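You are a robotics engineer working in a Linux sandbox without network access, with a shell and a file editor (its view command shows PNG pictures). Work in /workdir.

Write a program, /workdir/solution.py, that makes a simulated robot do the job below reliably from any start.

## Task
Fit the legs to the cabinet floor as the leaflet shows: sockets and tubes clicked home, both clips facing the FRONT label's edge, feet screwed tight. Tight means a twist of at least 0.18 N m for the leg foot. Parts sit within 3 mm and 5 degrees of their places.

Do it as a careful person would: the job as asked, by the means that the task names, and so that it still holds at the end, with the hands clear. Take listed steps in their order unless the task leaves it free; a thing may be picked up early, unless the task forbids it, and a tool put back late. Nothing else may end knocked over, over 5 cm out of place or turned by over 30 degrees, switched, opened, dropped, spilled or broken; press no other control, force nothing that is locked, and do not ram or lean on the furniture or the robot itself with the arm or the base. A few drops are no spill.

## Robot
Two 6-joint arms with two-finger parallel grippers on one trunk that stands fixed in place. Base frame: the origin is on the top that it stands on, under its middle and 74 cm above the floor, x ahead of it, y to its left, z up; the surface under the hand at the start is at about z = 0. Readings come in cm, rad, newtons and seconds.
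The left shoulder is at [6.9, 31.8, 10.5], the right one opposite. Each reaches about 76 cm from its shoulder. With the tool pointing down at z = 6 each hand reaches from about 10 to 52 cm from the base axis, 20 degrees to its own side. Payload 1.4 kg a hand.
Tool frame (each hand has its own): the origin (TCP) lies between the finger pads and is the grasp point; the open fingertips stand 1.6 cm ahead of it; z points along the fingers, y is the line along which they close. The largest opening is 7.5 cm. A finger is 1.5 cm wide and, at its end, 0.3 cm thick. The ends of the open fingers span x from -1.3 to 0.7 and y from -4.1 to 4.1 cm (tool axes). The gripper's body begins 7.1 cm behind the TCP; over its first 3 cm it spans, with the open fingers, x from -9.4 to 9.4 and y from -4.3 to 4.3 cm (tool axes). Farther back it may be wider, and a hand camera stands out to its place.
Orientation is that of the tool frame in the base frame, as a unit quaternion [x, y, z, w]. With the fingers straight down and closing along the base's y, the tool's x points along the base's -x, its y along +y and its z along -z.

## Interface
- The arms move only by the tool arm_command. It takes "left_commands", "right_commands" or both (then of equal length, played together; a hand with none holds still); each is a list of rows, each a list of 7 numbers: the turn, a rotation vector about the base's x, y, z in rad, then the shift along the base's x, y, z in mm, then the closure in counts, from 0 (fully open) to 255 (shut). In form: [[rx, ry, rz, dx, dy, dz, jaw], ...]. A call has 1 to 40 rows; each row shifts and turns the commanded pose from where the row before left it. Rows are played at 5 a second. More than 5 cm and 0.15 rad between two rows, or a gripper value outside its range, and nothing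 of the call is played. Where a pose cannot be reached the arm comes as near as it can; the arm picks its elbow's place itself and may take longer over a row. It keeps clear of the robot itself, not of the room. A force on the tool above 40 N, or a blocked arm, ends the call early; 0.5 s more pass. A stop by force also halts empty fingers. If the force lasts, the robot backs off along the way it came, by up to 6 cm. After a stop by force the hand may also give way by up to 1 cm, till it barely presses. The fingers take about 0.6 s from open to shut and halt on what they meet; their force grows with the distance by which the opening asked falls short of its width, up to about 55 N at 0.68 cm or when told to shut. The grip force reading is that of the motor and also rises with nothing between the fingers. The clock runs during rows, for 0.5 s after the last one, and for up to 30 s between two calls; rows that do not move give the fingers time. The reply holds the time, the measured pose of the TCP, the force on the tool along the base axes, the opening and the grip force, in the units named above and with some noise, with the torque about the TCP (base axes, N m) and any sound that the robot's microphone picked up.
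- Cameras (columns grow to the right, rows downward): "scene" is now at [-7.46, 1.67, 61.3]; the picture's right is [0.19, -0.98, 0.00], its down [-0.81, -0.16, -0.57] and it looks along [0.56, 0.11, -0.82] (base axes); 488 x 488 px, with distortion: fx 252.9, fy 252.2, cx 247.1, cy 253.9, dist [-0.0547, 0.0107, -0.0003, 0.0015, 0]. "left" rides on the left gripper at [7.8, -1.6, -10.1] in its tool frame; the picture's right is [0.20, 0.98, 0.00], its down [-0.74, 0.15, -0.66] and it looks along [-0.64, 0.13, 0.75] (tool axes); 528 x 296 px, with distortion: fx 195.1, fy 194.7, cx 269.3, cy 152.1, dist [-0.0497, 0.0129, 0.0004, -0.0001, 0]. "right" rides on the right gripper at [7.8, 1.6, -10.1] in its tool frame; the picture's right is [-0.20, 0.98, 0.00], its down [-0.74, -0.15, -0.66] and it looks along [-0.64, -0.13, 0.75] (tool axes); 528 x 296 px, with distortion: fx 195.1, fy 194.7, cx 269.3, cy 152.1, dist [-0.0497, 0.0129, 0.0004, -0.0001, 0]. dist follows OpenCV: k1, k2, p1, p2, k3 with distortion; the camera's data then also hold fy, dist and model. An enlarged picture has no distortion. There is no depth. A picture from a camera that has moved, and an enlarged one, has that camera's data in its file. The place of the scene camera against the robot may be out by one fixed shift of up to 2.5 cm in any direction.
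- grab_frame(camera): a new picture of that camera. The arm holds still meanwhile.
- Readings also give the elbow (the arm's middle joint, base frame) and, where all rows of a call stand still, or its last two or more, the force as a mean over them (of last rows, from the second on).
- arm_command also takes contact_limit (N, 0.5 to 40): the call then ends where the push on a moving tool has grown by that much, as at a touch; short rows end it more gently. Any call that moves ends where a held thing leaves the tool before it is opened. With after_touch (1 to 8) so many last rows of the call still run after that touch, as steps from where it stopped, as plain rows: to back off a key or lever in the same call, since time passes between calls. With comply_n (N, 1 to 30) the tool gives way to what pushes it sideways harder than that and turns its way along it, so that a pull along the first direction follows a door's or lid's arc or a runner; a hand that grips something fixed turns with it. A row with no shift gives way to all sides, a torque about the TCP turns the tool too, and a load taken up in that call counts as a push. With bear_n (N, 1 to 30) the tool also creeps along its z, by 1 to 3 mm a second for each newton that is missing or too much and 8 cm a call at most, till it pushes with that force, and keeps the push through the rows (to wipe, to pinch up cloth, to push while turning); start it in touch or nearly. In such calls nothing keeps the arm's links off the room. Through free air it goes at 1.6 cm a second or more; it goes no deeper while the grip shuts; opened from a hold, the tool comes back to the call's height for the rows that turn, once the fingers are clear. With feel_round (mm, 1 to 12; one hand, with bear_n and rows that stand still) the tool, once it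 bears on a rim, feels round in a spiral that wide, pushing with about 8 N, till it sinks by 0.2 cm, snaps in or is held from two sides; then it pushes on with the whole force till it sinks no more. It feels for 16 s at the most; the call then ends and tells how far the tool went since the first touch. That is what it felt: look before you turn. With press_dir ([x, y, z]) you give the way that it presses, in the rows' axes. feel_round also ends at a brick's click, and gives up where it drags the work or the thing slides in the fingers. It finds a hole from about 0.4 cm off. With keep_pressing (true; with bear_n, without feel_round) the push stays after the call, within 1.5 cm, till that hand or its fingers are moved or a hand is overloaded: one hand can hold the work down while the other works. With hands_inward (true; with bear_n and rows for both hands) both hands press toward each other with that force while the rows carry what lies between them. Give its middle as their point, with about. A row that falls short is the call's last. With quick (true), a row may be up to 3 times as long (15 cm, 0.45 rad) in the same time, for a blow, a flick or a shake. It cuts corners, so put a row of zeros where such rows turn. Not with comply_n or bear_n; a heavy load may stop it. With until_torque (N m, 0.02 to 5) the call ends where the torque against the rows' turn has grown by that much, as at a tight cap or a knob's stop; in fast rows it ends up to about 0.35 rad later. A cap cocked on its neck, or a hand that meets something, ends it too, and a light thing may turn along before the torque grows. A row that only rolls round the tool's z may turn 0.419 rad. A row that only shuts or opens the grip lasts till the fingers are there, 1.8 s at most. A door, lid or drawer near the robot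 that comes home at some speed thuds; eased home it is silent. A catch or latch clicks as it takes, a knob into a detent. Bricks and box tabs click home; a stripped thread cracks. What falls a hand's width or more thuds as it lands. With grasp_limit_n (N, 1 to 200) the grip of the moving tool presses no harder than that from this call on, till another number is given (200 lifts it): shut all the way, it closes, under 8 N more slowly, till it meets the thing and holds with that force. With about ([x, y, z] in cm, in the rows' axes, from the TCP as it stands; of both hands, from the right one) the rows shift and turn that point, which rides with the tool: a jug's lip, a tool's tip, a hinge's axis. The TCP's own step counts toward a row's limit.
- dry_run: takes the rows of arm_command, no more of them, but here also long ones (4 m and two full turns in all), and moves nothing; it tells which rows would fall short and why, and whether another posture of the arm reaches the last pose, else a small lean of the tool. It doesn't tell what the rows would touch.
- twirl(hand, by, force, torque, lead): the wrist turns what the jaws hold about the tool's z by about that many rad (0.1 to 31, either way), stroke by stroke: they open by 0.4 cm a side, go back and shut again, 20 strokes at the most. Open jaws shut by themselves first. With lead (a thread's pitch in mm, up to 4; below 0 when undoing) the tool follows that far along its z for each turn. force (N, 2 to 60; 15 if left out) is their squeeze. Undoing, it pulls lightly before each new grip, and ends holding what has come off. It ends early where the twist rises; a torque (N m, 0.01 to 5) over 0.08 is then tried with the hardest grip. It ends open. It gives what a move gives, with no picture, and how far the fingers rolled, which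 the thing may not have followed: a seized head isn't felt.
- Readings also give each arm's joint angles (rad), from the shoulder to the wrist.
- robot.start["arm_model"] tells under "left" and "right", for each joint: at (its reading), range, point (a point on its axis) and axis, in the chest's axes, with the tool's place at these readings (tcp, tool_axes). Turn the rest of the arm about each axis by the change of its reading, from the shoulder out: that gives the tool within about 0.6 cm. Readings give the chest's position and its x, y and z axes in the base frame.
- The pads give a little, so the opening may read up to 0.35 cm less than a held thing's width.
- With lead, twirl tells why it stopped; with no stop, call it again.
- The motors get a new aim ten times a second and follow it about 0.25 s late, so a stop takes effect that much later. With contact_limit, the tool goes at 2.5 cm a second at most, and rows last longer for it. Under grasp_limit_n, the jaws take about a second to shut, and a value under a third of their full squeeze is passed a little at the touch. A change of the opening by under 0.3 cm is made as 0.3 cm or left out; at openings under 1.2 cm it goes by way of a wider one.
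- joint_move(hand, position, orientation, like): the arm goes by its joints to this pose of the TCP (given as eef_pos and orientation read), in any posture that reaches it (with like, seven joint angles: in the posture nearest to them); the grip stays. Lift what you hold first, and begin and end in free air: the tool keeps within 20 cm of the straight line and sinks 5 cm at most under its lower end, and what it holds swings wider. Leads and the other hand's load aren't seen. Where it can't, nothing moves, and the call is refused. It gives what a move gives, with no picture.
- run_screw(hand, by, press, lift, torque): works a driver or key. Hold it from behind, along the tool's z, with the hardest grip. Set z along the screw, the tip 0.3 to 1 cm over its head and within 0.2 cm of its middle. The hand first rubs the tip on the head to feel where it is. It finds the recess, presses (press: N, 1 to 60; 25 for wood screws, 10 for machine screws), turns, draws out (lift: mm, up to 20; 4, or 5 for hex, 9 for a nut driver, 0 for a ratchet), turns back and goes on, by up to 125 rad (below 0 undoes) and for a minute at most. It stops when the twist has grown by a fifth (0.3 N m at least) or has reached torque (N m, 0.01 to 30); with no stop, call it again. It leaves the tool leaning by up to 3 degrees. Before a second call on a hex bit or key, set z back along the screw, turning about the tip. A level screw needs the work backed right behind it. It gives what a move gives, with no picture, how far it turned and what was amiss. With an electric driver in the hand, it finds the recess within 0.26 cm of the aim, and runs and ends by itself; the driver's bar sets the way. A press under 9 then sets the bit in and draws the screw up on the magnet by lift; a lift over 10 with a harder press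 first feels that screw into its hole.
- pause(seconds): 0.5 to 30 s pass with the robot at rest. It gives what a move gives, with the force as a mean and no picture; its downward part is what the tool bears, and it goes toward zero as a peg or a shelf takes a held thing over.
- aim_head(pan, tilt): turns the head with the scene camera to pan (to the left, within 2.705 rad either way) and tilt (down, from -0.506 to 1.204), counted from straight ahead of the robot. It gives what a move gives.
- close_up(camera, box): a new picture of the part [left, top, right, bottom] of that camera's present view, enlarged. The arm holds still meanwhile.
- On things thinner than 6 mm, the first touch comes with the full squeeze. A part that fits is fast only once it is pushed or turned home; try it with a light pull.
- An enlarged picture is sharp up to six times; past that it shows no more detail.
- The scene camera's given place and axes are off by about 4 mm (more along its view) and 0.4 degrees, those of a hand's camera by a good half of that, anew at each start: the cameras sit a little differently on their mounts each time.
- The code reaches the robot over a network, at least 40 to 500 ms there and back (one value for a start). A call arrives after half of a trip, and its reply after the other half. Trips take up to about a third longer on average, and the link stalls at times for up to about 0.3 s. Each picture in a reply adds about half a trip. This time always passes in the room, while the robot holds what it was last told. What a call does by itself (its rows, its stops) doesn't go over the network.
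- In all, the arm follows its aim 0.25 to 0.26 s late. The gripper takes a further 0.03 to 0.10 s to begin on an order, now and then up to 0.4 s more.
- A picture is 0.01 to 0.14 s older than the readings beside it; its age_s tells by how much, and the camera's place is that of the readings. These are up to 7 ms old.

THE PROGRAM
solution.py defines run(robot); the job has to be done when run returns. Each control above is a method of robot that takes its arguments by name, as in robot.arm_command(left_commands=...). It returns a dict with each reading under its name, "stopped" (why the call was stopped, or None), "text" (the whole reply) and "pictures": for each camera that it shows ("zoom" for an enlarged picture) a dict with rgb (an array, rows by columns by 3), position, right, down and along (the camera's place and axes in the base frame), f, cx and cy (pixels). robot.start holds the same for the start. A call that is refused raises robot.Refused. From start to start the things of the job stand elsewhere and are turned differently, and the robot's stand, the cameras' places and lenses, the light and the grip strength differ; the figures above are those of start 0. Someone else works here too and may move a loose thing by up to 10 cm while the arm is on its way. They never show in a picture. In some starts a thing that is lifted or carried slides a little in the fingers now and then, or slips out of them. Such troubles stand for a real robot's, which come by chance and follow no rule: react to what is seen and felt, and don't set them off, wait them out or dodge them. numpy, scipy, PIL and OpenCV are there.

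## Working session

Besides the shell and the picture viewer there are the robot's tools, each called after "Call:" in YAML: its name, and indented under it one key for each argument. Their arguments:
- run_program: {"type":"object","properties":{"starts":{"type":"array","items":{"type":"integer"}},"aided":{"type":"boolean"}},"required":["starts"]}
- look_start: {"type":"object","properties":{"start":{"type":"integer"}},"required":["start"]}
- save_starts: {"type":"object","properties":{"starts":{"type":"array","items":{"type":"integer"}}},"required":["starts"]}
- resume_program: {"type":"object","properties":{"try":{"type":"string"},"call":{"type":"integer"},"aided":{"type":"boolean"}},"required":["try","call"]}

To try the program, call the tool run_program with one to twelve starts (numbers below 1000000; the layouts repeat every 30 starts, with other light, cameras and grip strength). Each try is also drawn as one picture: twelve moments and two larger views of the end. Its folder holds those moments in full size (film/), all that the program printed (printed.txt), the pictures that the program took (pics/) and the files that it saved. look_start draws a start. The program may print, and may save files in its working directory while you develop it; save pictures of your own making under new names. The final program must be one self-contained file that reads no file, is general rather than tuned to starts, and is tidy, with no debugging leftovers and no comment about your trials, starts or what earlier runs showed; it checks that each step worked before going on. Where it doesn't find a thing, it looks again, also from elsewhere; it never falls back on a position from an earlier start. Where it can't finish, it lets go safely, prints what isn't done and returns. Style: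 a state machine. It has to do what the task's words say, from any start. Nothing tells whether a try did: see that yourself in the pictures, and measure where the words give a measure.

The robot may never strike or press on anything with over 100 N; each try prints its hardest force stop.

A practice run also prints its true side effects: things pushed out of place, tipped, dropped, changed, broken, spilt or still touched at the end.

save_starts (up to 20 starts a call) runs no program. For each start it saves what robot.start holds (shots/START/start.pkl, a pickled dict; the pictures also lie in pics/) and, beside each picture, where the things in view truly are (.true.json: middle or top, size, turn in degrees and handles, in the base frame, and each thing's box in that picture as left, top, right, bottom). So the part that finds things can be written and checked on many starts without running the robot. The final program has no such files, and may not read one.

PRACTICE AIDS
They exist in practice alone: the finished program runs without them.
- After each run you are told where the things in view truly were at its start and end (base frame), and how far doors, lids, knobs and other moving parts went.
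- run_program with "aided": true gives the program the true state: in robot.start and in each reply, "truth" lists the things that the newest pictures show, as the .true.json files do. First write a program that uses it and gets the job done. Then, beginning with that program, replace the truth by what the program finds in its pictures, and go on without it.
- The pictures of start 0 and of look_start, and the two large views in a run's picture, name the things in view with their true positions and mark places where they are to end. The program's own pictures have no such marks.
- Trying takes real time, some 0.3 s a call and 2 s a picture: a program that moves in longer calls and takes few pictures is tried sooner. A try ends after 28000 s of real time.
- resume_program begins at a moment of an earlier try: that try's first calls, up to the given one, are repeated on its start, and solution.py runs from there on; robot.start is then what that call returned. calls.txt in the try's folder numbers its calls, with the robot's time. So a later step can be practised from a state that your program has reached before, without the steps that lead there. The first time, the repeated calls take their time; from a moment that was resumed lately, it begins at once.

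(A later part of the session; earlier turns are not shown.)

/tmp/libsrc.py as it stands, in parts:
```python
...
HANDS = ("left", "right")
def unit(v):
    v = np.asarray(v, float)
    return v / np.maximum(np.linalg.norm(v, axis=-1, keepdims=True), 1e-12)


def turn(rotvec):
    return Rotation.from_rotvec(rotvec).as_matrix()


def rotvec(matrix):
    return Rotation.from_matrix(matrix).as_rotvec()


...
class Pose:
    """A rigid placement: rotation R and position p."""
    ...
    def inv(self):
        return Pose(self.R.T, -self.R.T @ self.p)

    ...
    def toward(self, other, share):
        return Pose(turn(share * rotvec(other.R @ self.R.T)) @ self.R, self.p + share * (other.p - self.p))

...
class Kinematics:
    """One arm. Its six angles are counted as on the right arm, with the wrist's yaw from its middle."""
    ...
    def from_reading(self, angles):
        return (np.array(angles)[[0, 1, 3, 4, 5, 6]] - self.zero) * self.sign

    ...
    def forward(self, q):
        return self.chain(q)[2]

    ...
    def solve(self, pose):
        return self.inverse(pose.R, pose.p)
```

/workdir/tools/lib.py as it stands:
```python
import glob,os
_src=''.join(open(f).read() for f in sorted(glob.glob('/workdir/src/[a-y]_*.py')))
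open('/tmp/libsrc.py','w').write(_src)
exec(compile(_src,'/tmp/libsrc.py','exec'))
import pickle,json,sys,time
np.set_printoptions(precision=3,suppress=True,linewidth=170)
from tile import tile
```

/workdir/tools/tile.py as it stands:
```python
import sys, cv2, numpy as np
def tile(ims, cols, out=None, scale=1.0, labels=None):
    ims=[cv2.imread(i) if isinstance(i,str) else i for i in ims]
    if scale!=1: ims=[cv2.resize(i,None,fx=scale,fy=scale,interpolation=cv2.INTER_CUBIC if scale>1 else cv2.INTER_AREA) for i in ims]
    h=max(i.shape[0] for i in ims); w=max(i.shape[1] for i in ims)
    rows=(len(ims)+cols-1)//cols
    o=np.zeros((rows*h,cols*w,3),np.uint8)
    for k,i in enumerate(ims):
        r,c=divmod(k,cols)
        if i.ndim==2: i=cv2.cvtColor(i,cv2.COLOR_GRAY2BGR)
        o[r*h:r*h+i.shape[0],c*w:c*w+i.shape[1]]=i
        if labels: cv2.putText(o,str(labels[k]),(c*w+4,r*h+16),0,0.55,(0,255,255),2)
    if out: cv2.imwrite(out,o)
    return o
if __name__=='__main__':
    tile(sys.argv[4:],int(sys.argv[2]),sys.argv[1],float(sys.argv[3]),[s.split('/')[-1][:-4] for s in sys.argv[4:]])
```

```bash
cd /workdir; cat > src/c_view.py <<'E'

# ---------------------------------------------------------------- pictures

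class View:
    """A picture with its camera. The camera's frame has x to the right, y down and z along the view."""

    def __init__(self, picture):
        self.rgb = np.asarray(picture["rgb"])
        self.size = np.array(self.rgb.shape[1::-1])
        u, _, vt = np.linalg.svd(np.array([picture[k] for k in ("right", "down", "along")], float).T)
        self.told = Pose(u @ vt, picture["position"])
        self.pose = self.told
        self.focal = np.array([picture["f"], picture.get("fy", picture["f"])], float)
        self.centre = np.array([picture["cx"], picture["cy"]], float)
        self.dist = np.array(picture.get("dist", np.zeros(5)), float)

    def distort(self, xy):
        k1, k2, p1, p2, k3 = self.dist
        x, y = xy[..., 0], xy[..., 1]
        rr = np.minimum(x * x + y * y, 4.0)
        gain = 1 + rr * (k1 + rr * (k2 + rr * k3))
        return np.stack([x * gain + 2 * p1 * x * y + p2 * (rr + 2 * x * x),
                         y * gain + p1 * (rr + 2 * y * y) + 2 * p2 * x * y], -1)

    def pixels(self, local):
        """Pixels of points that are given in the camera's frame."""
        return self.distort(local[..., :2] / np.maximum(local[..., 2:], 0.1)) * self.focal + self.centre

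    def project(self, points):
        return self.pixels(self.pose.inv()(points))

    def rays(self, pixels):
        seen = (np.asarray(pixels, float) - self.centre) / self.focal
        xy = seen
        for _ in range(8 if self.dist.any() else 0):
            xy = xy + seen - self.distort(xy)
        return unit(np.concatenate([xy, np.ones_like(xy[..., :1])], -1)) @ self.pose.R.T

    def on_level(self, pixels, height):
        rays = self.rays(pixels)
        return self.pose.p + rays * ((height - self.pose.p[2]) / np.minimum(rays[..., 2:], -1e-3))

    def holds(self, pixels, margin=0.0):
        return ((pixels >= margin) & (pixels <= self.size - 1 - margin)).all(-1)

E
cat > tools/exp_base.py <<'E'

import pickle, time
LOG=[]
def save(name,obj): pickle.dump(obj,open(name+'.pkl','wb'))
class X:
    def __init__(s,robot):
        s.r=robot; s.last=dict(robot.start)
        m=robot.start.get('arm_model') or pickle.load(open('/workdir/shots/1/start.pkl','rb'))['arm_model']
        s.K={h:Kinematics(m[h],robot.start['chest position']) for h in HANDS}
        s.cmd={h:s.pose(h) for h in HANDS}; s.jaw={h:0 for h in HANDS}
    def pose(s,h): return Pose(Rotation.from_quat(s.last[h+'_orientation']).as_matrix(),s.last[h+'_eef_pos'])
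    def call(s,name,**k):
        r=getattr(s.r,name)(**k); s.last.update(r); return r
    def rows(s,h,poses,jaw=None,**k):
        if jaw is not None: s.jaw[h]=jaw
        rows=[]
        for P in poses:
            rows.append([*rotvec(P.R@s.cmd[h].R.T),*((P.p-s.cmd[h].p)*10),s.jaw[h]]); s.cmd[h]=P
        for i in range(0,len(rows),40):
            r=s.call('arm_command',**{h+'_commands':[[float(x) for x in w] for w in rows[i:i+40]]},**k)
            if r['stopped']: print('STOP',r['stopped']); s.cmd[h]=s.pose(h); break
        return r
    def line(s,h,P,step=3.0,astep=0.13,**k):
        A=s.cmd[h]; n=max(1,int(np.ceil(max(np.linalg.norm(P.p-A.p)/step,np.linalg.norm(rotvec(P.R@A.R.T))/astep))))
        return s.rows(h,[A.toward(P,(i+1)/n) for i in range(n)],**k)
    def joint(s,h,q1,**k):
        K=s.K[h]; q0=K.solve(s.cmd[h])[0]
        if isinstance(q1,Pose):
            q1,room=K.solve(q1)
            if room<0: print('UNREACHABLE',q1,room); return None
        for n in range(1,200):
            P=[K.forward(q0+(np.array(q1)-q0)*i/n) for i in range(n+1)]
            if all(np.linalg.norm(a.p-b.p)<4 and np.linalg.norm(rotvec(a.R@b.R.T))<0.14 for a,b in zip(P,P[1:])): break
        return s.rows(h,P[1:],**k)
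    def err(s,h):
        P=s.pose(h); return np.r_[(P.p-s.cmd[h].p)*10,np.degrees(rotvec(P.R@s.cmd[h].R.T))]
    def rep(s,h,tag=''):
        L=s.last; print(tag,'t',L['t'],'p',s.pose(h).p,'err',s.err(h).round(1),'F',L[h+'_ft_force'],'M',L[h+'_moment'],'w',L[h+'_width'],L[h+'_finger_force'], [l for l in L['text'].split('\n') if not l.startswith(('left_','right_','chest','head pan','t:','right joints','left joints'))])
    def pic(s,cam,box=None,tag=''):
        r=s.r.grab_frame(camera=cam) if box is None else s.r.close_up(camera=cam,box=[float(b) for b in box])
        p=list(r['pictures'].values())[0]
        LOG.append(dict(tag=tag,cam=cam,pic=p,read={k:v for k,v in s.last.items() if k not in('pictures','arm_model','truth')},truth=r.get('truth'),cmd={h:(s.cmd[h].R,s.cmd[h].p) for h in HANDS}))
        return View(p)
    def zoom(s,cam,v,p,rad,tag=''):
        c=v.project(np.array(p,float)); k=rad*v.focal[0]/np.linalg.norm(v.pose.p-p)
        return s.pic(cam,[max(0,c[0]-k),max(0,c[1]-k),min(v.size[0],c[0]+k),min(v.size[1],c[1]+k)],tag)
    def things(s,name): return [t for t in s.last['truth'] if name in t['name']]
DOWN=np.diag([-1.,1,-1])
def toolR(az,tilt=0,roll=0,side=0):
    return turn(UP*az)@turn([side,0,0])@turn([0,-tilt,0])@turn(UP*roll)@DOWN
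def az_of(x,h,p): return math.atan2(p[1]-x.K[h].base[1],p[0]-x.K[h].base[0])
np.set_printoptions(precision=2,suppress=True,linewidth=170)
E
cat > tools/mk.sh <<'E'
#!/bin/bash
# mk.sh exp_file : builds an experiment as solution.py
cd /workdir; cat src/[a-y]_*.py tools/exp_base.py $1 > solution.py; python3 -c "import ast;ast.parse(open('solution.py').read())"
E
chmod +x tools/mk.sh; mkdir -p exp; cat > exp/e1.py <<'E'
def run(robot):
    x=X(robot); rng=np.random.default_rng(0)
    B=np.array(x.things('cabinet')[0]['centre'])
    def park(h):
        K=x.K[h]; q=K.solve(x.cmd[h])[0]; sg=1 if h=='left' else -1
        q1=np.array([q[0],-0.3,1.4,1.3,0,0]); x.joint(h,q1); q1[0]=sg*1.9; x.joint(h,q1); x.rep(h,'park')
    for h in HANDS: park(h)
    for pan,tilt in ((0,1.0),(-0.4,0.95),(-0.8,0.9),(0.4,1.1),(-0.4,0.7)):
        x.call('aim_head',pan=pan,tilt=tilt); v=x.pic('scene',tag='head'); x.zoom('scene',v,B,26,'board')
    x.call('aim_head',pan=-0.4,tilt=0.95); v=x.pic('scene')
    for t in list(x.last['truth']):
        if t['name'] in('leg tube','leg foot','leg socket','toe kick clip','foot holder'): x.zoom('scene',v,t['centre'],6 if t['name']!='foot holder' else 11,t['name'])
    for h in HANDS:
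        K=x.K[h]; q=K.solve(x.cmd[h])[0]; q[0]=az_of(x,h,B); x.joint(h,q)
        n=0
        while n<22:
            p=B+rng.uniform([-12,-18,6],[8,18,16]); R=toolR(az_of(x,h,p),rng.uniform(0,0.6),rng.uniform(-1.8,1.8)*(n%2),rng.uniform(-.2,.2))
            P=Pose(R,p)
            if K.solve(P)[1]<0.05: continue
            n+=1
            x.joint(h,P); x.rep(h,'pose'); x.pic(h,tag='hand')
        x.joint(h,Pose(toolR(az_of(x,h,B),0.7),B+[-3,5 if h=='left' else 0,7]))
        for j in (0,60,120,180,255,0):
            x.rows(h,[x.cmd[h]]*2,jaw=j); x.rep(h,'jaw%d'%j); x.pic(h,tag='jaw')
        park(h)
    save('log',LOG)
E
tools/mk.sh exp/e1.py
```

```text
(no output)
```

Call:
run_program:
  starts: [14]
  aided: true

```text
start 14: the program ran to its end; ended at 181 s after 155 calls; force stops 0; side effects: none; picture: runs/005_start14/film.png
truly, at the start (base frame, cm): cabinet floor middle [32.0, -9.0, 1.1], turned -90.0 degrees; toe kick clip middle [47.4, 19.8, 0.9], turned -49.0 degrees; toe kick clip middle [46.2, 32.0, 0.9], turned -171.0 degrees; leg socket middle [16.5, 20.1, 1.9], turned -82.0 degrees; leg tube middle [20.6, -35.8, 4.4], turned -64.0 degrees; leg foot middle [16.5, -53.1, 2.3], turned 73.0 degrees; leg socket middle [25.0, 30.7, 1.9], turned -172.0 degrees; leg tube middle [31.4, -37.7, 2.1], turned -16.0 degrees; leg foot middle [54.5, -48.1, 2.3], turned -31.0 degrees; leg socket middle [33.1, 19.4, 1.9], turned -83.0 degrees; leg tube middle [39.7, -36.1, 4.4], turned -83.0 degrees; leg foot middle [44.7, -43.8, 2.3], turned 154.0 degrees; leg socket middle [35.5, 31.6, 1.9], turned 120.0 degrees; leg tube middle [46.6, -34.9, 4.4], turned -101.0 degrees; leg foot middle [48.1, -62.0, 2.3], turned -176.0 degrees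; foot holder middle [34.5, -48.5, 1.1], turned -90.0 degrees
truly, at the end (base frame, cm): cabinet floor middle [32.0, -9.0, 1.1], turned -90.0 degrees; toe kick clip middle [47.4, 19.8, 0.9], turned -49.0 degrees; toe kick clip middle [46.2, 32.0, 0.9], turned -171.0 degrees; leg socket middle [16.5, 20.1, 1.9], turned -82.0 degrees; leg tube middle [20.6, -35.8, 4.4], turned -64.0 degrees; leg foot middle [16.5, -53.1, 2.3], turned 73.0 degrees; leg socket middle [25.0, 30.7, 1.9], turned -172.0 degrees; leg tube middle [31.4, -37.7, 2.1], turned -16.0 degrees; leg foot middle [54.5, -48.1, 2.3], turned -31.0 degrees; leg socket middle [33.1, 19.4, 1.9], turned -83.0 degrees; leg tube middle [39.7, -36.1, 4.4], turned -83.0 degrees; leg foot middle [44.7, -43.8, 2.3], turned 154.0 degrees; leg socket middle [35.5, 31.6, 1.9], turned 120.0 degrees; leg tube middle [46.6, -34.9, 4.4], turned -101.0 degrees; leg foot middle [48.1, -62.0, 2.3], turned -176.0 degrees
[ -4.6 -12.1  -1.6  -1.5   1.3  -3. ] F [-4.1, -5.0, -1.9] M [-0.14, 0.05, -0.05] w 7.5 0.2 []
pose t 132.2 p [ 37.51 -11.08  17.07] err [ 6.3  6.5  1.7 -0.  -1.5  2.4] F [4.0, 2.1, 3.3] M [0.07, -0.07, 0.08] w 7.5 0.2 []
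pose t 134.2 p [ 38.26 -10.01  15.58] err [-0.2 -1.5 -1.6 -1.  -2.   2. ] F [-5.1, -2.1, -4.5] M [-0.04, -0.08, 0.05] w 7.5 0.1 []
pose t 136.1 p [ 31.88 -22.78  10.63] err [ 4.7  8.4 -3.8  1.3 -0.2 -2. ] F [4.5, 2.2, 0.6] M [0.13, -0.05, -0.04] w 7.5 0.1 []
pose t 139.1 p [28.58 -6.17  8.17] err [ 1.1 -2.8 -1.6 -1.2  1.2 -1.6] F [5.0, 3.2, 1.4] M [-0.08, 0.06, -0.05] w 7.5 0.0 []
pose t 141.1 p [38.09 -6.09  7.44] err [ 1.5 -0.9 -0.6 -0.5 -2.2  1.7] F [-5.8, -2.4, -1.7] M [0.02, -0.07, 0.0] w 7.5 0.0 []
pose t 143.4 p [30.77  2.47 17.66] err [ 1.3  1.9  5.9  2.1 -1.6  2.7] F [-4.3, -6.1, -3.9] M [0.03, -0.05, 0.11] w 7.5 0.1 []
pose t 145.6 p [ 34.72 -10.71  12.77] err [-3.4  4.8 -2.1  0.4  1.1 -2.6] F [5.0, 2.7, 2.6] M [0.04, 0.08, -0.04] w 7.5 0.0 []
pose t 149.7 p [23.6   4.15 12.14] err [-2.1  0.8 -6.  -0.8  1.4 -1.1] F [2.4, 7.2, 2.1] M [-0.03, 0.13, -0.06] w 7.5 0.0 []
pose t 153.6 p [ 34.   -15.49   8.54] err [ 0.8 -3.  -3.1 -1.9  0.8  1.7] F [4.2, 2.1, 0.7] M [-0.08, 0.03, 0.03] w 7.5 0.1 []
pose t 156.9 p [ 38.76 -19.93  12.23] err [-1.1 -1.   0.1 -0.9 -1.3  1.7] F [-6.3, -0.4, -4.1] M [-0.04, -0.1, 0.09] w 7.5 0.0 []
pose t 160.2 p [35.52 -6.83  8.67] err [-2.6  1.2 -6.5 -0.1  2.4 -1.7] F [5.3, 3.3, 1.3] M [-0.04, 0.08, -0.02] w 7.5 0.0 []
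pose t 162.4 p [34.6  -3.72 13.4 ] err [ 2.6  0.2  1.9  1.6 -1.5  2. ] F [-6.5, -6.7, -4.0] M [0.03, -0.01, 0.07] w 7.5 0.1 []
jaw0 t 166.0 p [29.05 -8.88  7.93] err [ 0.5  1.2 -1.7  0.1  1.2 -0.5] F [5.2, 2.6, 1.4] M [-0.01, 0.13, -0.01] w 7.5 0.1 []
jaw60 t 167.4 p [29.03 -8.88  7.92] err [ 0.3  1.2 -1.8  0.1  1.2 -0.5] F [3.4, 2.4, 1.4] M [-0.01, 0.15, -0.02] w 5.7 0.1 []
jaw120 t 168.9 p [29.02 -8.88  7.91] err [ 0.2  1.2 -1.9  0.1  1.2 -0.4] F [3.6, 1.7, 1.9] M [-0.05, 0.1, 0.03] w 4.0 0.0 []
jaw180 t 170.3 p [29.03 -8.9   7.9 ] err [ 0.3  1.  -2.   0.1  1.2 -0.4] F [3.1, 2.4, 1.5] M [-0.02, 0.1, -0.05] w 2.2 0.0 []
jaw255 t 171.8 p [29.01 -8.89  7.89] err [ 0.1  1.1 -2.1  0.   1.1 -0.2] F [3.1, 1.6, 1.8] M [0.02, 0.08, 0.01] w 0.0 39.7 []
jaw0 t 173.8 p [29.03 -8.94  7.87] err [ 0.3  0.6 -2.3  0.   1.3 -0.3] F [-0.3, 0.3, 0.3] M [0.03, 0.02, 0.0] w 7.46 0.0 []
park t 180.6 p [ -2.43 -54.82  31.88] err [ 0.7  0.6  4.1 -1.   0.2 -0.5] F [0.4, 0.8, -2.2] M [-0.1, 0.0, -0.01] w 7.46 0.1 []
```

```bash
cd /workdir; d=$(ls -d runs/* | tail -1); ls $d; cut -c1-200 $d/printed.txt
```

```text
calls.txt
film
film.png
log.pkl
pics
printed.txt
solution.py
park t 5.2 p [-2.33 54.51 31.78] err [ 1.7 -3.7  3.1 -0.   0.   0.2] F [0.1, 0.5, 1.8] M [-0.05, -0.12, 0.02] w 7.5 0.1 []
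park t 10.5 p [ -2.2  -54.41  31.88] err [ 3.   4.7  4.1 -0.3  0.1  0.3] F [0.4, 0.0, 3.4] M [0.08, -0.03, -0.02] w 7.5 0.0 []
pose t 31.8 p [31.98 -0.21 13.09] err [-1.5  5.3  5.5  1.5 -0.4 -0.3] F [0.6, -0.6, 2.6] M [0.11, 0.04, -0.01] w 7.5 0.1 []
pose t 33.5 p [ 32.15 -13.38  17.88] err [-1.6 -1.9  8.1 -1.8 -1.2 -3.1] F [-4.1, 6.6, -4.2] M [-0.06, -0.06, -0.11] w 7.5 0.1 []
pose t 35.3 p [ 33.35 -12.77   8.74] err [-4.2  2.3  2.9 -0.3 -0.1  2. ] F [-7.8, 8.7, -4.6] M [-0.04, -0.05, 0.08] w 7.5 0.1 []
pose t 37.5 p [30.53  4.62 16.28] err [ 8.1 -4.  -1.6  0.  -1.1 -1.2] F [5.5, -4.5, 3.5] M [0.01, -0.11, -0.04] w 7.5 0.1 []
pose t 39.5 p [ 31.08 -14.08  10.93] err [-8.1  7.6 -0.9  0.5  2.4  0.4] F [-4.1, 7.9, -3.4] M [0.05, 0.06, 0.04] w 7.5 0.0 []
pose t 42.8 p [22.32  2.37 14.71] err [ 6.4 -6.1 -2.6  0.1 -1.8 -2.4] F [3.1, -5.2, 2.2] M [-0.01, -0.14, -0.03] w 7.5 0.0 []
pose t 45.6 p [23.71  6.68 11.41] err [-2.8 -2.4  6.6 -1.7  0.7  2.3] F [0.9, -0.5, 3.1] M [-0.01, 0.05, 0.06] w 7.5 0.1 []
pose t 47.5 p [28.63  7.14 11.85] err [-1.8 -2.3 -2.5  1.1  1.7 -2.2] F [4.1, -4.3, 2.5] M [0.02, 0.1, -0.05] w 7.5 0.1 []
pose t 49.4 p [28.34 -0.44 13.83] err [ 0.5  1.2 -3.8  1.3  1.5  2. ] F [3.6, -5.5, 2.5] M [0.1, 0.05, 0.06] w 7.5 0.0 []
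pose t 53.2 p [38.05  7.6   6.75] err [-5.  -2.5 -5.   1.5  1.4 -2.7] F [5.5, -3.7, 0.1] M [0.05, 0.05, -0.05] w 7.5 0.0 []
pose t 56.9 p [23.25  8.03 15.2 ] err [ 2.7  0.2 -8.   0.5  0.9  2.7] F [1.1, -0.1, -3.6] M [-0.05, -0.12, 0.07] w 7.5 0.0 []
pose t 58.5 p [34.7   6.32  9.52] err [-13.4   0.7  -2.4  -0.9   2.4  -0.1] F [-4.4, 3.4, -2.6] M [-0.01, 0.13, 0.04] w 7.5 0.0 []
pose t 60.4 p [21.15 -0.82 13.37] err [ 3.4 -1.7  1.3 -1.1 -2.2 -0.8] F [-4.9, 6.3, -3.2] M [-0.02, -0.14, -0.07] w 7.5 0.0 []
pose t 62.7 p [ 26.11 -10.79  17.3 ] err [-7.8  7.2  5.4  0.3  1.6  1.8] F [-4.1, 8.6, -5.7] M [0.04, 0.1, 0.04] w 7.5 0.0 []
pose t 65.1 p [35.71 -6.51 10.56] err [-4.8  3.1  5.8  0.1  0.5 -2.6] F [-7.2, 9.1, -4.6] M [-0.02, 0.1, -0.06] w 7.5 0.0 []
pose t 67.2 p [27.67  6.51  7.17] err [-4.6  7.5 -3.6  1.7  3.1  0.9] F [2.6, -2.7, 0.8] M [-0.05, 0.1, 0.0] w 7.5 0.1 []
pose t 69.2 p [ 20.87 -13.71   8.39] err [ 6.7  1.5  5.  -1.3 -1.5 -0.9] F [-2.1, 6.7, -3.4] M [-0.02, -0.14, -0.04] w 7.5 0.0 []
pose t 71.5 p [29.88  7.27 14.45] err [ 1.  -8.8 -4.1 -1.8  0.2  1.3] F [3.3, -4.5, 2.4] M [-0.16, 0.04, 0.04] w 7.5 0.0 []
pose t 73.9 p [37.08 -7.62 10.52] err [-5.5  9.9 -0.2  2.5 -0.5 -1.6] F [-6.3, 5.5, -2.0] M [0.13, 0.02, -0.02] w 7.5 0.1 []
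pose t 77.2 p [37.25  2.01 13.22] err [-3.5 -2.3 -5.6  1.2  0.7 -3. ] F [4.2, -4.8, 2.4] M [0.02, 0.09, -0.06] w 7.5 0.1 []
pose t 80.4 p [28.03  6.01 11.43] err [  1.2   2.4 -12.8   1.    1.4   2.5] F [-0.1, 0.2, -3.3] M [-0.03, -0.09, 0.08] w 7.5 0.1 []
pose t 83.9 p [ 23.36 -11.87   7.61] err [-1.8 11.6 -1.2  1.1  0.7  2.1] F [-2.1, 6.3, -1.5] M [0.11, -0.04, 0.1] w 7.5 0.1 []
jaw0 t 88.2 p [29.04 -3.93  7.58] err [ 0.4  0.7 -5.2  1.6  0.1 -0.8] F [4.0, -5.5, 0.5] M [0.13, 0.0, -0.03] w 7.5 0.0 []
jaw60 t 89.7 p [29.03 -3.93  7.58] err [ 0.3  0.7 -5.2  1.6  0.2 -0.7] F [2.3, -4.5, 0.3] M [0.12, -0.06, -0.02] w 5.7 0.1 []
jaw120 t 91.1 p [29.03 -3.94  7.5 ] err [ 0.3  0.6 -6.   1.4  0.1 -0.7] F [2.6, -5.6, 1.2] M [0.11, -0.01, -0.05] w 4.0 0.0 []
jaw180 t 92.5 p [29.02 -3.93  7.49] err [ 0.2  0.7 -6.1  1.4  0.2 -0.6] F [2.7, -4.7, 1.2] M [0.08, -0.01, 0.0] w 2.2 0.0 []
jaw255 t 94.0 p [29.   -3.93  7.49] err [ 0.   0.7 -6.1  1.5  0.1 -0.6] F [3.5, -5.2, 1.4] M [0.11, 0.03, -0.08] w 0.0 39.2 []
jaw0 t 96.0 p [28.98 -3.93  7.49] err [-0.2  0.7 -6.1  1.4  0.3 -0.5] F [3.0, -4.7, 0.5] M [0.1, -0.01, -0.07] w 7.46 0.1 []
park t 103.7 p [-2.58 54.84 31.39] err [-0.8 -0.4 -0.8 -0.   0.3  0.1] F [2.5, -2.3, -7.2] M [0.08, 0.03, 0.08] w 7.46 0.0 []
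pose t 109.8 p [ 36.65 -10.06  16.56] err [-8.2 -0.6  3.3  0.7  1.2  0.8] F [-0.5, 1.4, 1.7] M [-0.05, 0.14, 0.04] w 7.5 0.0 []
pose t 111.8 p [ 22.08 -24.    16.11] err [ 6.1  4.7  3.2  1.  -1.3  1.6] F [-0.3, 0.6, 1.7] M [0.08, -0.06, 0.07] w 7.5 0.1 []
pose t 113.7 p [ 32.79 -16.    13.73] err [-6.8 -4.5 -4.8 -1.8  0.8 -1.1] F [-4.4, -0.1, -2.6] M [-0.1, 0.13, -0.08] w 7.5 0.1 []
pose t 115.5 p [21.89 -6.92  8.73] err [ 0.4 -7.6 -3.4 -2.3  0.8  0. ] F [4.1, 2.0, 2.0] M [-0.15, -0.07, 0.04] w 7.5 0.0 []
pose t 117.4 p [23.72  8.4  15.51] err [ 0.6  7.3  4.   3.1 -0.2  0.3] F [-3.2, -5.8, -3.3] M [0.06, 0.03, 0.05] w 7.5 0.0 []
pose t 119.3 p [32.4   5.23  6.59] err [ -7.   -6.6 -11.6  -2.9   2.3   2.1] F [5.3, 6.3, 0.4] M [-0.02, 0.09, 0.1] w 7.5 0.1 []
pose t 120.9 p [40.36  2.2  12.77] err [ 4.8 10.8  8.1  4.1 -1.8 -1.3] F [-6.1, -6.7, -3.4] M [0.14, 0.03, -0.02] w 7.5 0.1 []
pose t 123.6 p [34.73  1.66 14.27] err [ 5.6  2.5 -8.2  0.2 -0.4 -2.5] F [5.1, 6.8, 3.0] M [0.02, -0.12, -0.05] w 7.5 0.0 []
pose t 126.3 p [ 27.   -11.81  12.38] err [-2.5  1.6 -1.3 -0.8  1.7  2.8] F [3.1, 4.5, 2.7] M [0.01, 0.09, 0.09] w 7.5 0.0 []
pose t 129.1 p [34.43  2.46  8.33] err [ -4.6 -12.1  -1.6  -1.5   1.3  -3. ] F [-4.1, -5.0, -1.9] M [-0.14, 0.05, -0.05] w 7.5 0.2 []
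pose t 132.2 p [ 37.51 -11.08  17.07] err [ 6.3  6.5  1.7 -0.  -1.5  2.4] F [4.0, 2.1, 3.3] M [0.07, -0.07, 0.08] w 7.5 0.2 []
pose t 134.2 p [ 38.26 -10.01  15.58] err [-0.2 -1.5 -1.6 -1.  -2.   2. ] F [-5.1, -2.1, -4.5] M [-0.04, -0.08, 0.05] w 7.5 0.1 []
pose t 136.1 p [ 31.88 -22.78  10.63] err [ 4.7  8.4 -3.8  1.3 -0.2 -2. ] F [4.5, 2.2, 0.6] M [0.13, -0.05, -0.04] w 7.5 0.1 []
pose t 139.1 p [28.58 -6.17  8.17] err [ 1.1 -2.8 -1.6 -1.2  1.2 -1.6] F [5.0, 3.2, 1.4] M [-0.08, 0.06, -0.05] w 7.5 0.0 []
pose t 141.1 p [38.09 -6.09  7.44] err [ 1.5 -0.9 -0.6 -0.5 -2.2  1.7] F [-5.8, -2.4, -1.7] M [0.02, -0.07, 0.0] w 7.5 0.0 []
pose t 143.4 p [30.77  2.47 17.66] err [ 1.3  1.9  5.9  2.1 -1.6  2.7] F [-4.3, -6.1, -3.9] M [0.03, -0.05, 0.11] w 7.5 0.1 []
pose t 145.6 p [ 34.72 -10.71  12.77] err [-3.4  4.8 -2.1  0.4  1.1 -2.6] F [5.0, 2.7, 2.6] M [0.04, 0.08, -0.04] w 7.5 0.0 []
pose t 149.7 p [23.6   4.15 12.14] err [-2.1  0.8 -6.  -0.8  1.4 -1.1] F [2.4, 7.2, 2.1] M [-0.03, 0.13, -0.06] w 7.5 0.0 []
pose t 153.6 p [ 34.   -15.49   8.54] err [ 0.8 -3.  -3.1 -1.9  0.8  1.7] F [4.2, 2.1, 0.7] M [-0.08, 0.03, 0.03] w 7.5 0.1 []
pose t 156.9 p [ 38.76 -19.93  12.23] err [-1.1 -1.   0.1 -0.9 -1.3  1.7] F [-6.3, -0.4, -4.1] M [-0.04, -0.1, 0.09] w 7.5 0.0 []
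pose t 160.2 p [35.52 -6.83  8.67] err [-2.6  1.2 -6.5 -0.1  2.4 -1.7] F [5.3, 3.3, 1.3] M [-0.04, 0.08, -0.02] w 7.5 0.0 []
pose t 162.4 p [34.6  -3.72 13.4 ] err [ 2.6  0.2  1.9  1.6 -1.5  2. ] F [-6.5, -6.7, -4.0] M [0.03, -0.01, 0.07] w 7.5 0.1 []
jaw0 t 166.0 p [29.05 -8.88  7.93] err [ 0.5  1.2 -1.7  0.1  1.2 -0.5] F [5.2, 2.6, 1.4] M [-0.01, 0.13, -0.01] w 7.5 0.1 []
jaw60 t 167.4 p [29.03 -8.88  7.92] err [ 0.3  1.2 -1.8  0.1  1.2 -0.5] F [3.4, 2.4, 1.4] M [-0.01, 0.15, -0.02] w 5.7 0.1 []
jaw120 t 168.9 p [29.02 -8.88  7.91] err [ 0.2  1.2 -1.9  0.1  1.2 -0.4] F [3.6, 1.7, 1.9] M [-0.05, 0.1, 0.03] w 4.0 0.0 []
jaw180 t 170.3 p [29.03 -8.9   7.9 ] err [ 0.3  1.  -2.   0.1  1.2 -0.4] F [3.1, 2.4, 1.5] M [-0.02, 0.1, -0.05] w 2.2 0.0 []
jaw255 t 171.8 p [29.01 -8.89  7.89] err [ 0.1  1.1 -2.1  0.   1.1 -0.2] F [3.1, 1.6, 1.8] M [0.02, 0.08, 0.01] w 0.0 39.7 []
jaw0 t 173.8 p [29.03 -8.94  7.87] err [ 0.3  0.6 -2.3  0.   1.3 -0.3] F [-0.3, 0.3, 0.3] M [0.03, 0.02, 0.0] w 7.46 0.0 []
park t 180.6 p [ -2.43 -54.82  31.88] err [ 0.7  0.6  4.1 -1.   0.2 -0.5] F [0.4, 0.8, -2.2] M [-0.1, 0.0, -0.01] w 7.46 0.1 []
```

```bash
cd /workdir; cat > tools/an1.py <<'E'
from lib import *
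L=pickle.load(open('runs/005_start14/log.pkl','rb'))
d=pickle.load(open('shots/1/start.pkl','rb'))
K={h:Kinematics(d['arm_model'][h],d['chest position']) for h in HANDS}
np.set_printoptions(precision=1)
for h in HANDS:
    prev=None;E=[];D=[]
    for e in L:
        if e['tag']=='hand' and e['cam']==h:
            qc=K[h].solve(Pose(*e['cmd'][h]))[0]; q=K[h].from_reading(e['read'][h+'_joint angles'])
            if prev is not None: E.append((q-qc)*1000);D.append(qc-prev)
            prev=qc
    E=np.array(E);D=np.array(D)
    for j in range(6):
        print(h,j,'pos',np.sort(E[D[:,j]>0.06,j]).round().astype(int),'neg',np.sort(E[D[:,j]<-0.06,j]).round().astype(int))
ims=[e['pic']['rgb'][...,::-1] for e in L if e['tag'].startswith(('leg','toe'))]
tile([ims[i] for i in (0,1,2,3,4,6,7,10)],4,'view/a.png',1)
tile([e['pic']['rgb'][...,::-1] for e in L if e['tag']=='head'][:4],2,'view/b.png',1.3)
E
python3 tools/an1.py
```

```text
left 0 pos [-10  -8  -5  -4  -3  -3  -3  -2   1] neg [-7 -1  1  3  3  3  5  7  8 10]
left 1 pos [-31 -30 -27 -23 -23 -21 -20 -19 -19 -18 -11] neg [12 16 19 20 23 30 31]
left 2 pos [-30 -24 -23 -18 -13  -8] neg [10 10 15 17 18 20 23 23 26 28 34]
left 3 pos [-37 -37 -30 -24 -20 -14 -13 -10] neg [18 23 25 26 27 35 35 64]
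left 4 pos [-25 -19 -17 -16 -13  -9  -5] neg [13 15 18 18 23 25 27 32 36]
left 5 pos [-40 -39 -37 -35 -35 -35 -34 -29 -19 -15 -11] neg [ 9 25 31 32 35 38 40 40 46 47]
right 0 pos [-10  -7  -5  -4  -3  -3  -2   1] neg [-2 -1  1  2  4  7  7  8  9  9  9]
right 1 pos [-28 -24 -22 -22 -17 -16 -16 -16  -9] neg [ 2 16 17 18 19 19 22 26 27 27 28]
right 2 pos [-22 -21 -15 -14 -14 -13 -12 -12 -11  -8  -8  -8] neg [10 14 17 22 23 24 25 26 26]
right 3 pos [-53 -53 -41 -37 -34 -26 -25 -19 -19 -15] neg [ 9 17 17 18 20 27 30 40 49]
right 4 pos [-22 -20 -17 -17 -15 -15 -14 -13] neg [10 10 11 17 18 28]
right 5 pos [-47 -40 -40 -38 -36 -35 -35 -32 -26 -22] neg [21 21 24 29 33 35 44 44 49]
```

View /workdir/view/a.png

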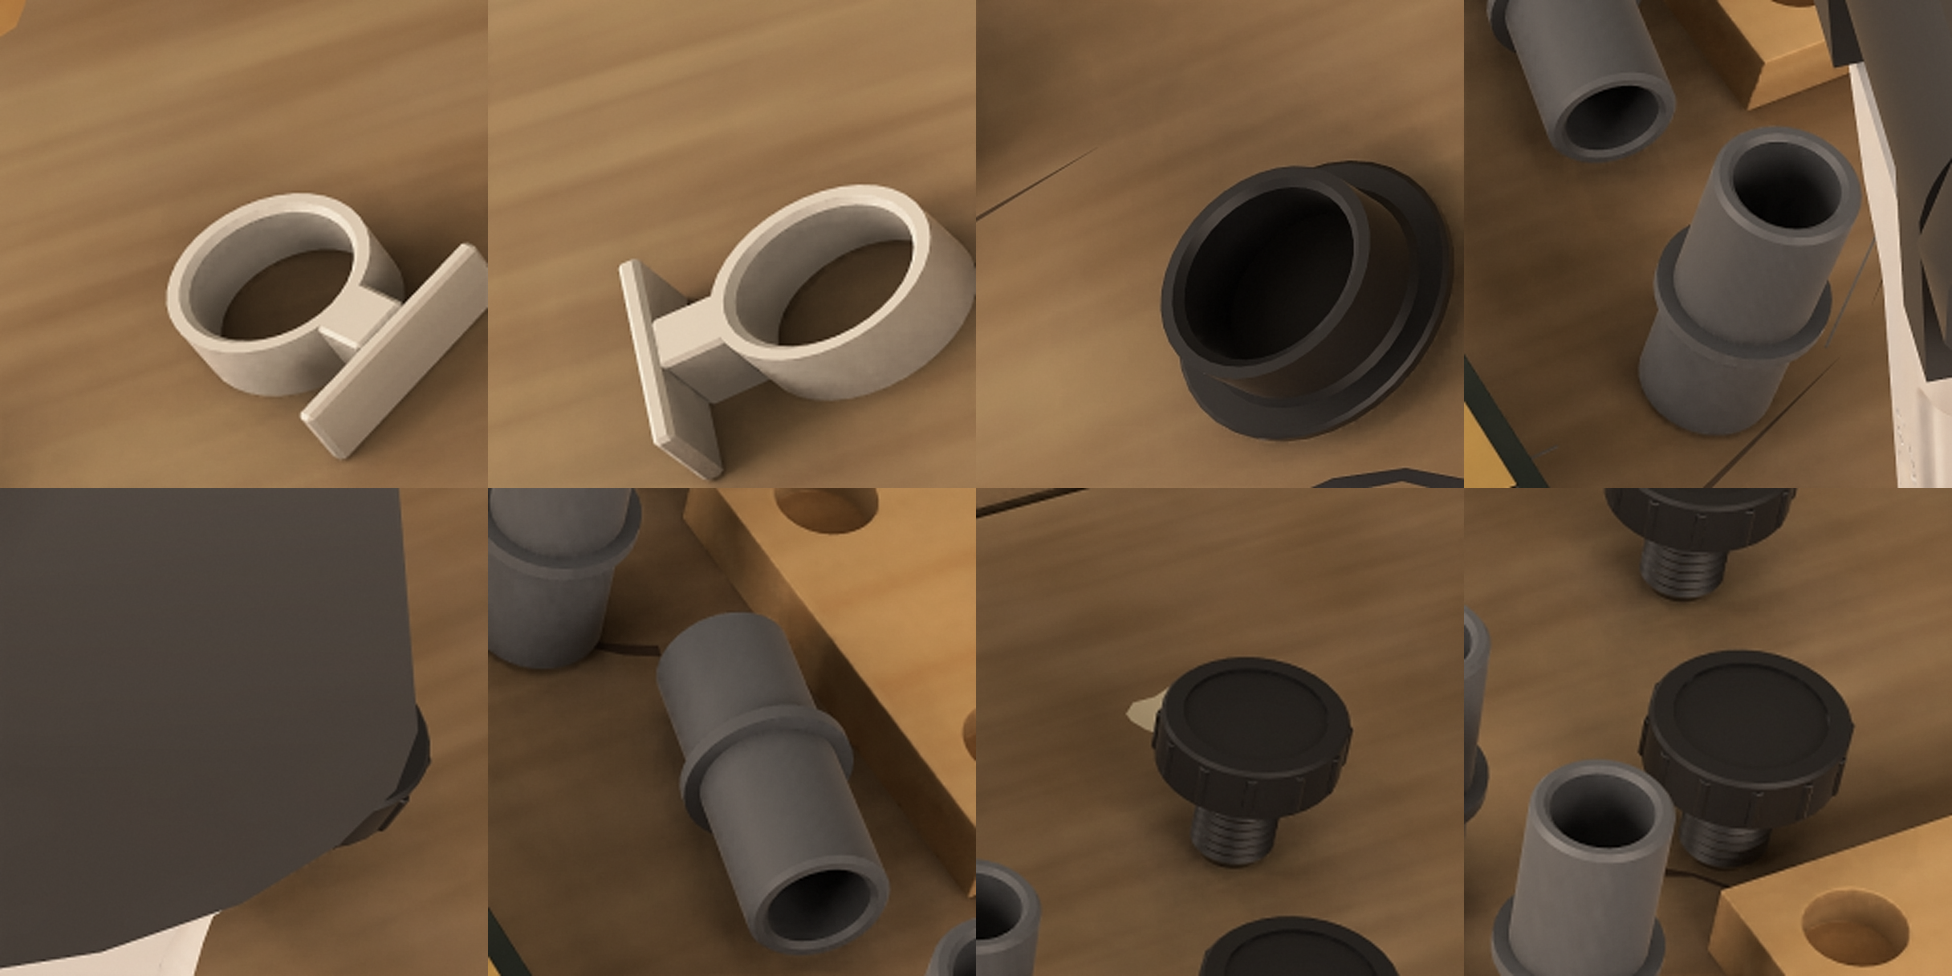

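View /workdir/view/b.png

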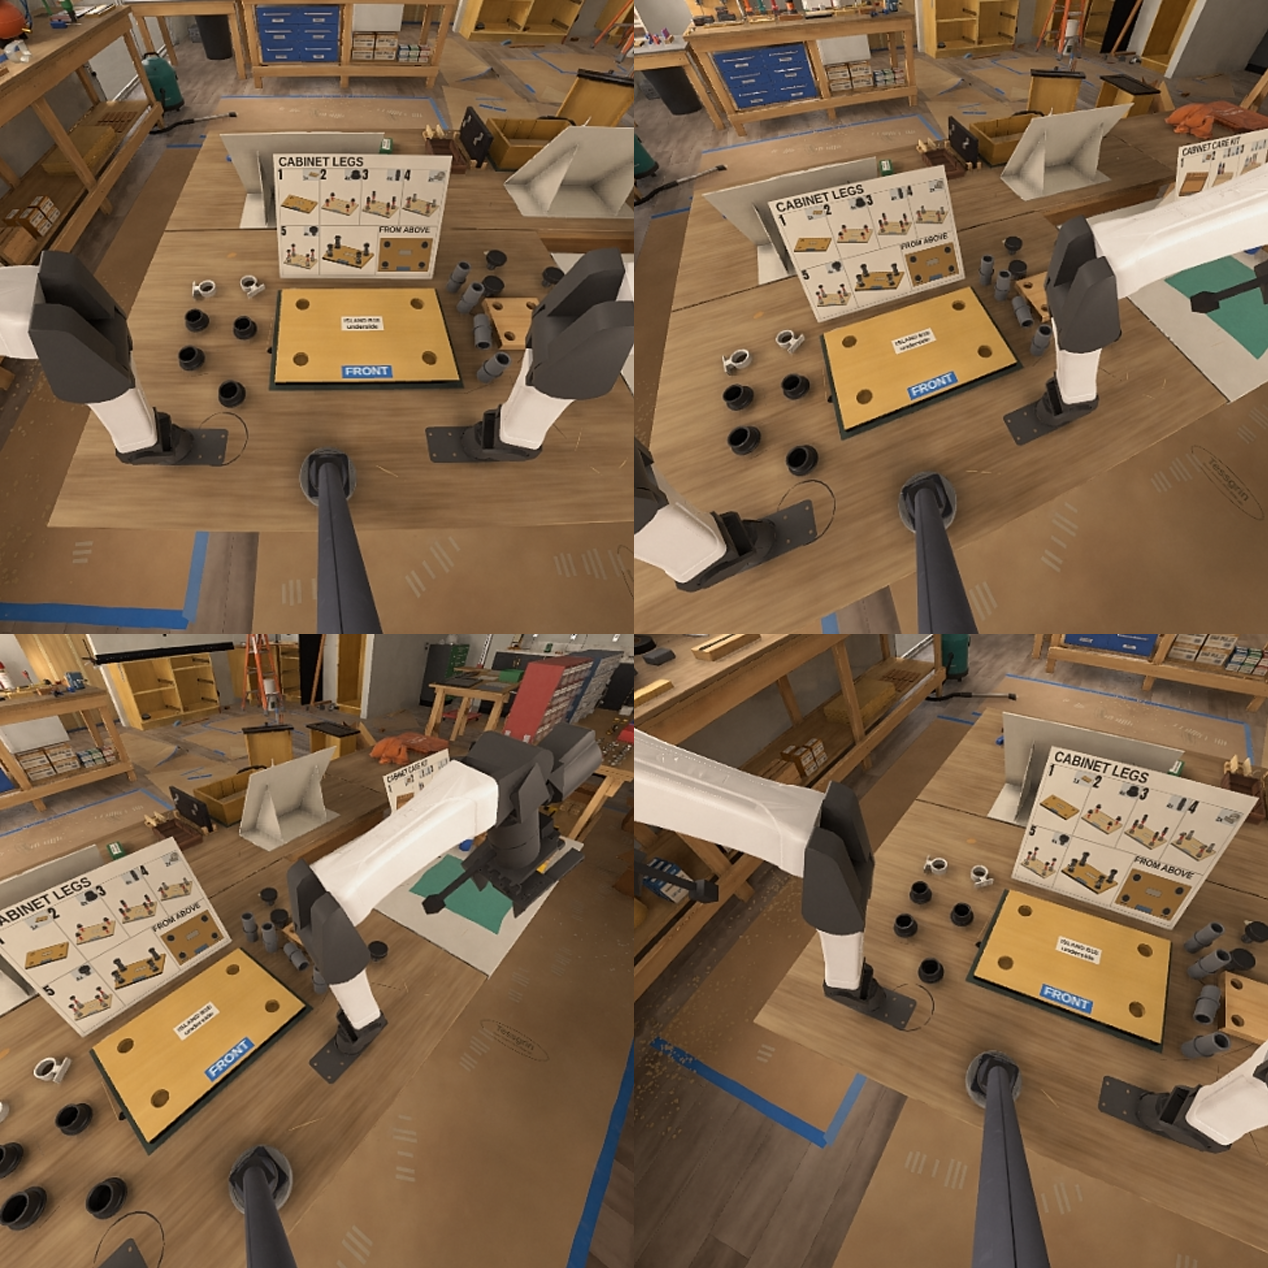

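```bash
cd /workdir; cat > tools/an2.py <<'E'
from lib import *
L=pickle.load(open('runs/005_start14/log.pkl','rb'))
outs=[]
for e in [e for e in L if e['tag']=='board'][:3]:
    v=View(e['pic']); im=v.rgb.astype(np.float32)
    hsv=cv2.cvtColor(v.rgb,cv2.COLOR_RGB2HSV)
    m=((hsv[...,1]>130)&(hsv[...,2]>150)&(hsv[...,0]>14)&(hsv[...,0]<30)).astype(np.uint8)
    c=max(cv2.findContours(m,cv2.RETR_EXTERNAL,cv2.CHAIN_APPROX_NONE)[0],key=cv2.contourArea)
    q=cv2.approxPolyDP(cv2.convexHull(c),8,True)[:,0].astype(float)
    w=v.on_level(q,2.0); cen=w.mean(0); print(w.T)
    sg=np.sign(w-cen)[:,:2]*[13,20]
    # refine lines
    lines=[]
    for i in range(4):
        a,b=q[i],q[(i+1)%4]; t=unit(b-a); n=np.array([-t[1],t[0]])
        P=a+np.linspace(.08,.92,60)[:,None]*(b-a); s=np.arange(-4,4.01,.25)
        S=P[:,None]+s[None,:,None]*n
        prof=cv2.remap(im[...,0],S[...,0].astype(np.float32),S[...,1].astype(np.float32),cv2.INTER_CUBIC)
        g=np.abs(np.gradient(prof,axis=1)); g=np.maximum(g-0.4*g.max(1,keepdims=True),0); o=(g*s).sum(1)/g.sum(1)
        vx,vy,x0,y0=cv2.fitLine((P+o[:,None]*n).astype(np.float32),cv2.DIST_HUBER,0,.01,.01).ravel()
        lines.append(np.cross([x0,y0,1],[x0+vx,y0+vy,1]))
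    q=np.array([np.cross(lines[i-1],lines[i]) for i in range(4)]); q=q[:,:2]/q[:,2:]
    H=cv2.getPerspectiveTransform(q.astype(np.float32),np.c_[(22-sg[:,1])*30,(15-sg[:,0])*30].astype(np.float32))
    o=cv2.warpPerspective(v.rgb,H,(44*30,30*30),flags=cv2.INTER_CUBIC); outs.append(o[...,::-1])
    g=o[...,0].astype(np.float32); base=np.median(g)
    for name,mk in (('dark',(g<base*0.86)),('white',o[...,2]>130)):
        n,lab,st,ce=cv2.connectedComponentsWithStats(ndimage.binary_fill_holes(np.pad(mk[66:-66,70:-70],((66,66),(70,70)))).astype(np.uint8))
        for k in range(1,n):
            if st[k,4]>3000: print(name,'y',np.array([22-(st[k,0]-.5)/30,22-(st[k,0]+st[k,2]-.5)/30]),'x',np.array([15-(st[k,1]-.5)/30,15-(st[k,1]+st[k,3]-.5)/30]),'c',(22-ce[k,0]/30).round(2),(15-ce[k,1]/30).round(2),'d',(np.sqrt(st[k,4]/np.pi)*2/30).round(2))
    Km=np.array([[v.focal[0],0,v.centre[0]],[0,v.focal[1],v.centre[1]],[0,0,1]])
    ok,rv,tv=cv2.solvePnP(np.c_[sg+[32,-9],[2.0]*4],q,Km,None,flags=cv2.SOLVEPNP_IPPE); rv,tv=cv2.solvePnPRefineLM(np.c_[sg+[32,-9],[2.0]*4],q,Km,None,rv,tv)
    T=Pose(turn(rv.ravel()),tv.ravel()).inv(); print('cam err',T.p-v.pose.p,np.degrees(rotvec(T.R@v.pose.R.T)))
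cv2.imwrite('view/a.png',outs[0])
tile([e['pic']['rgb'][...,::-1] for e in L if e['tag']=='hand'][:9]+[e['pic']['rgb'][...,::-1] for e in L if e['tag']=='jaw'][6:],3,'view/b.png',1)
E
python3 tools/an2.py
```

```text
[[ 17.892  17.511  42.605  43.029]
 [-29.183   9.574   9.885 -28.969]
 [  2.      2.      2.      2.   ]]
dark y [-12.683 -16.25 ] x [9.783 6.217] c -14.47 8.01 d 3.55
dark y [16.283 12.783] x [9.717 6.217] c 14.51 7.99 d 3.53
dark y [-12.683 -16.283] x [-5.683 -9.283] c -14.48 -7.49 d 3.56
dark y [16.283 12.783] x [-5.75 -9.25] c 14.53 -7.5 d 3.51
dark y [ 5.55 -5.55] x [ -9.217 -12.317] c -0.0 -10.76 d 6.56
white y [ 5.017 -5.017] x [4.083 0.017] c 0.01 2.05 d 7.14
white y [ 5.417 -5.417] x [ -9.383 -12.15 ] c 0.02 -10.78 d 6.11
cam err [0.945 1.398 1.296] [-0.153 -0.051 -0.523]
[[ 42.924  17.906  17.484  42.719]
 [-29.099 -29.178   9.544   9.952]
 [  2.      2.      2.      2.   ]]
dark y [16.283 12.75 ] x [9.783 6.217] c 14.51 8.0 d 3.54
dark y [-12.683 -16.25 ] x [9.783 6.183] c -14.48 8.0 d 3.56
dark y [-12.717 -16.25 ] x [-5.683 -9.283] c -14.48 -7.49 d 3.54
dark y [16.283 12.717] x [-5.75  -9.283] c 14.51 -7.5 d 3.53
dark y [ 5.517 -5.55 ] x [ -9.217 -12.317] c -0.02 -10.76 d 6.55
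white y [ 5.017 -5.017] x [4.083 0.017] c -0.01 2.05 d 7.14
white y [ 5.417 -5.417] x [ -9.15  -12.217] c 0.04 -10.76 d 6.14
cam err [-57.645 -79.323 -25.422] [ 33.576 -33.745  25.501]
[[ 42.78   18.888  17.758  17.41   19.296  42.735]
 [-29.006 -29.26  -28.333   7.786   9.618   9.852]
 [  2.      2.      2.      2.      2.      2.   ]]Traceback (most recent call last):
  File "/workdir/tools/an2.py", line 23, in <module>
    H=cv2.getPerspectiveTransform(q.astype(np.float32),np.c_[(22-sg[:,1])*30,(15-sg[:,0])*30].astype(np.float32))
cv2.error: OpenCV(4.12.0) /io/opencv/modules/imgproc/src/imgwarp.cpp:3565: error: (-215:Assertion failed) src.checkVector(2, CV_32F) == 4 && dst.checkVector(2, CV_32F) == 4 in function 'getPerspectiveTransform'
```

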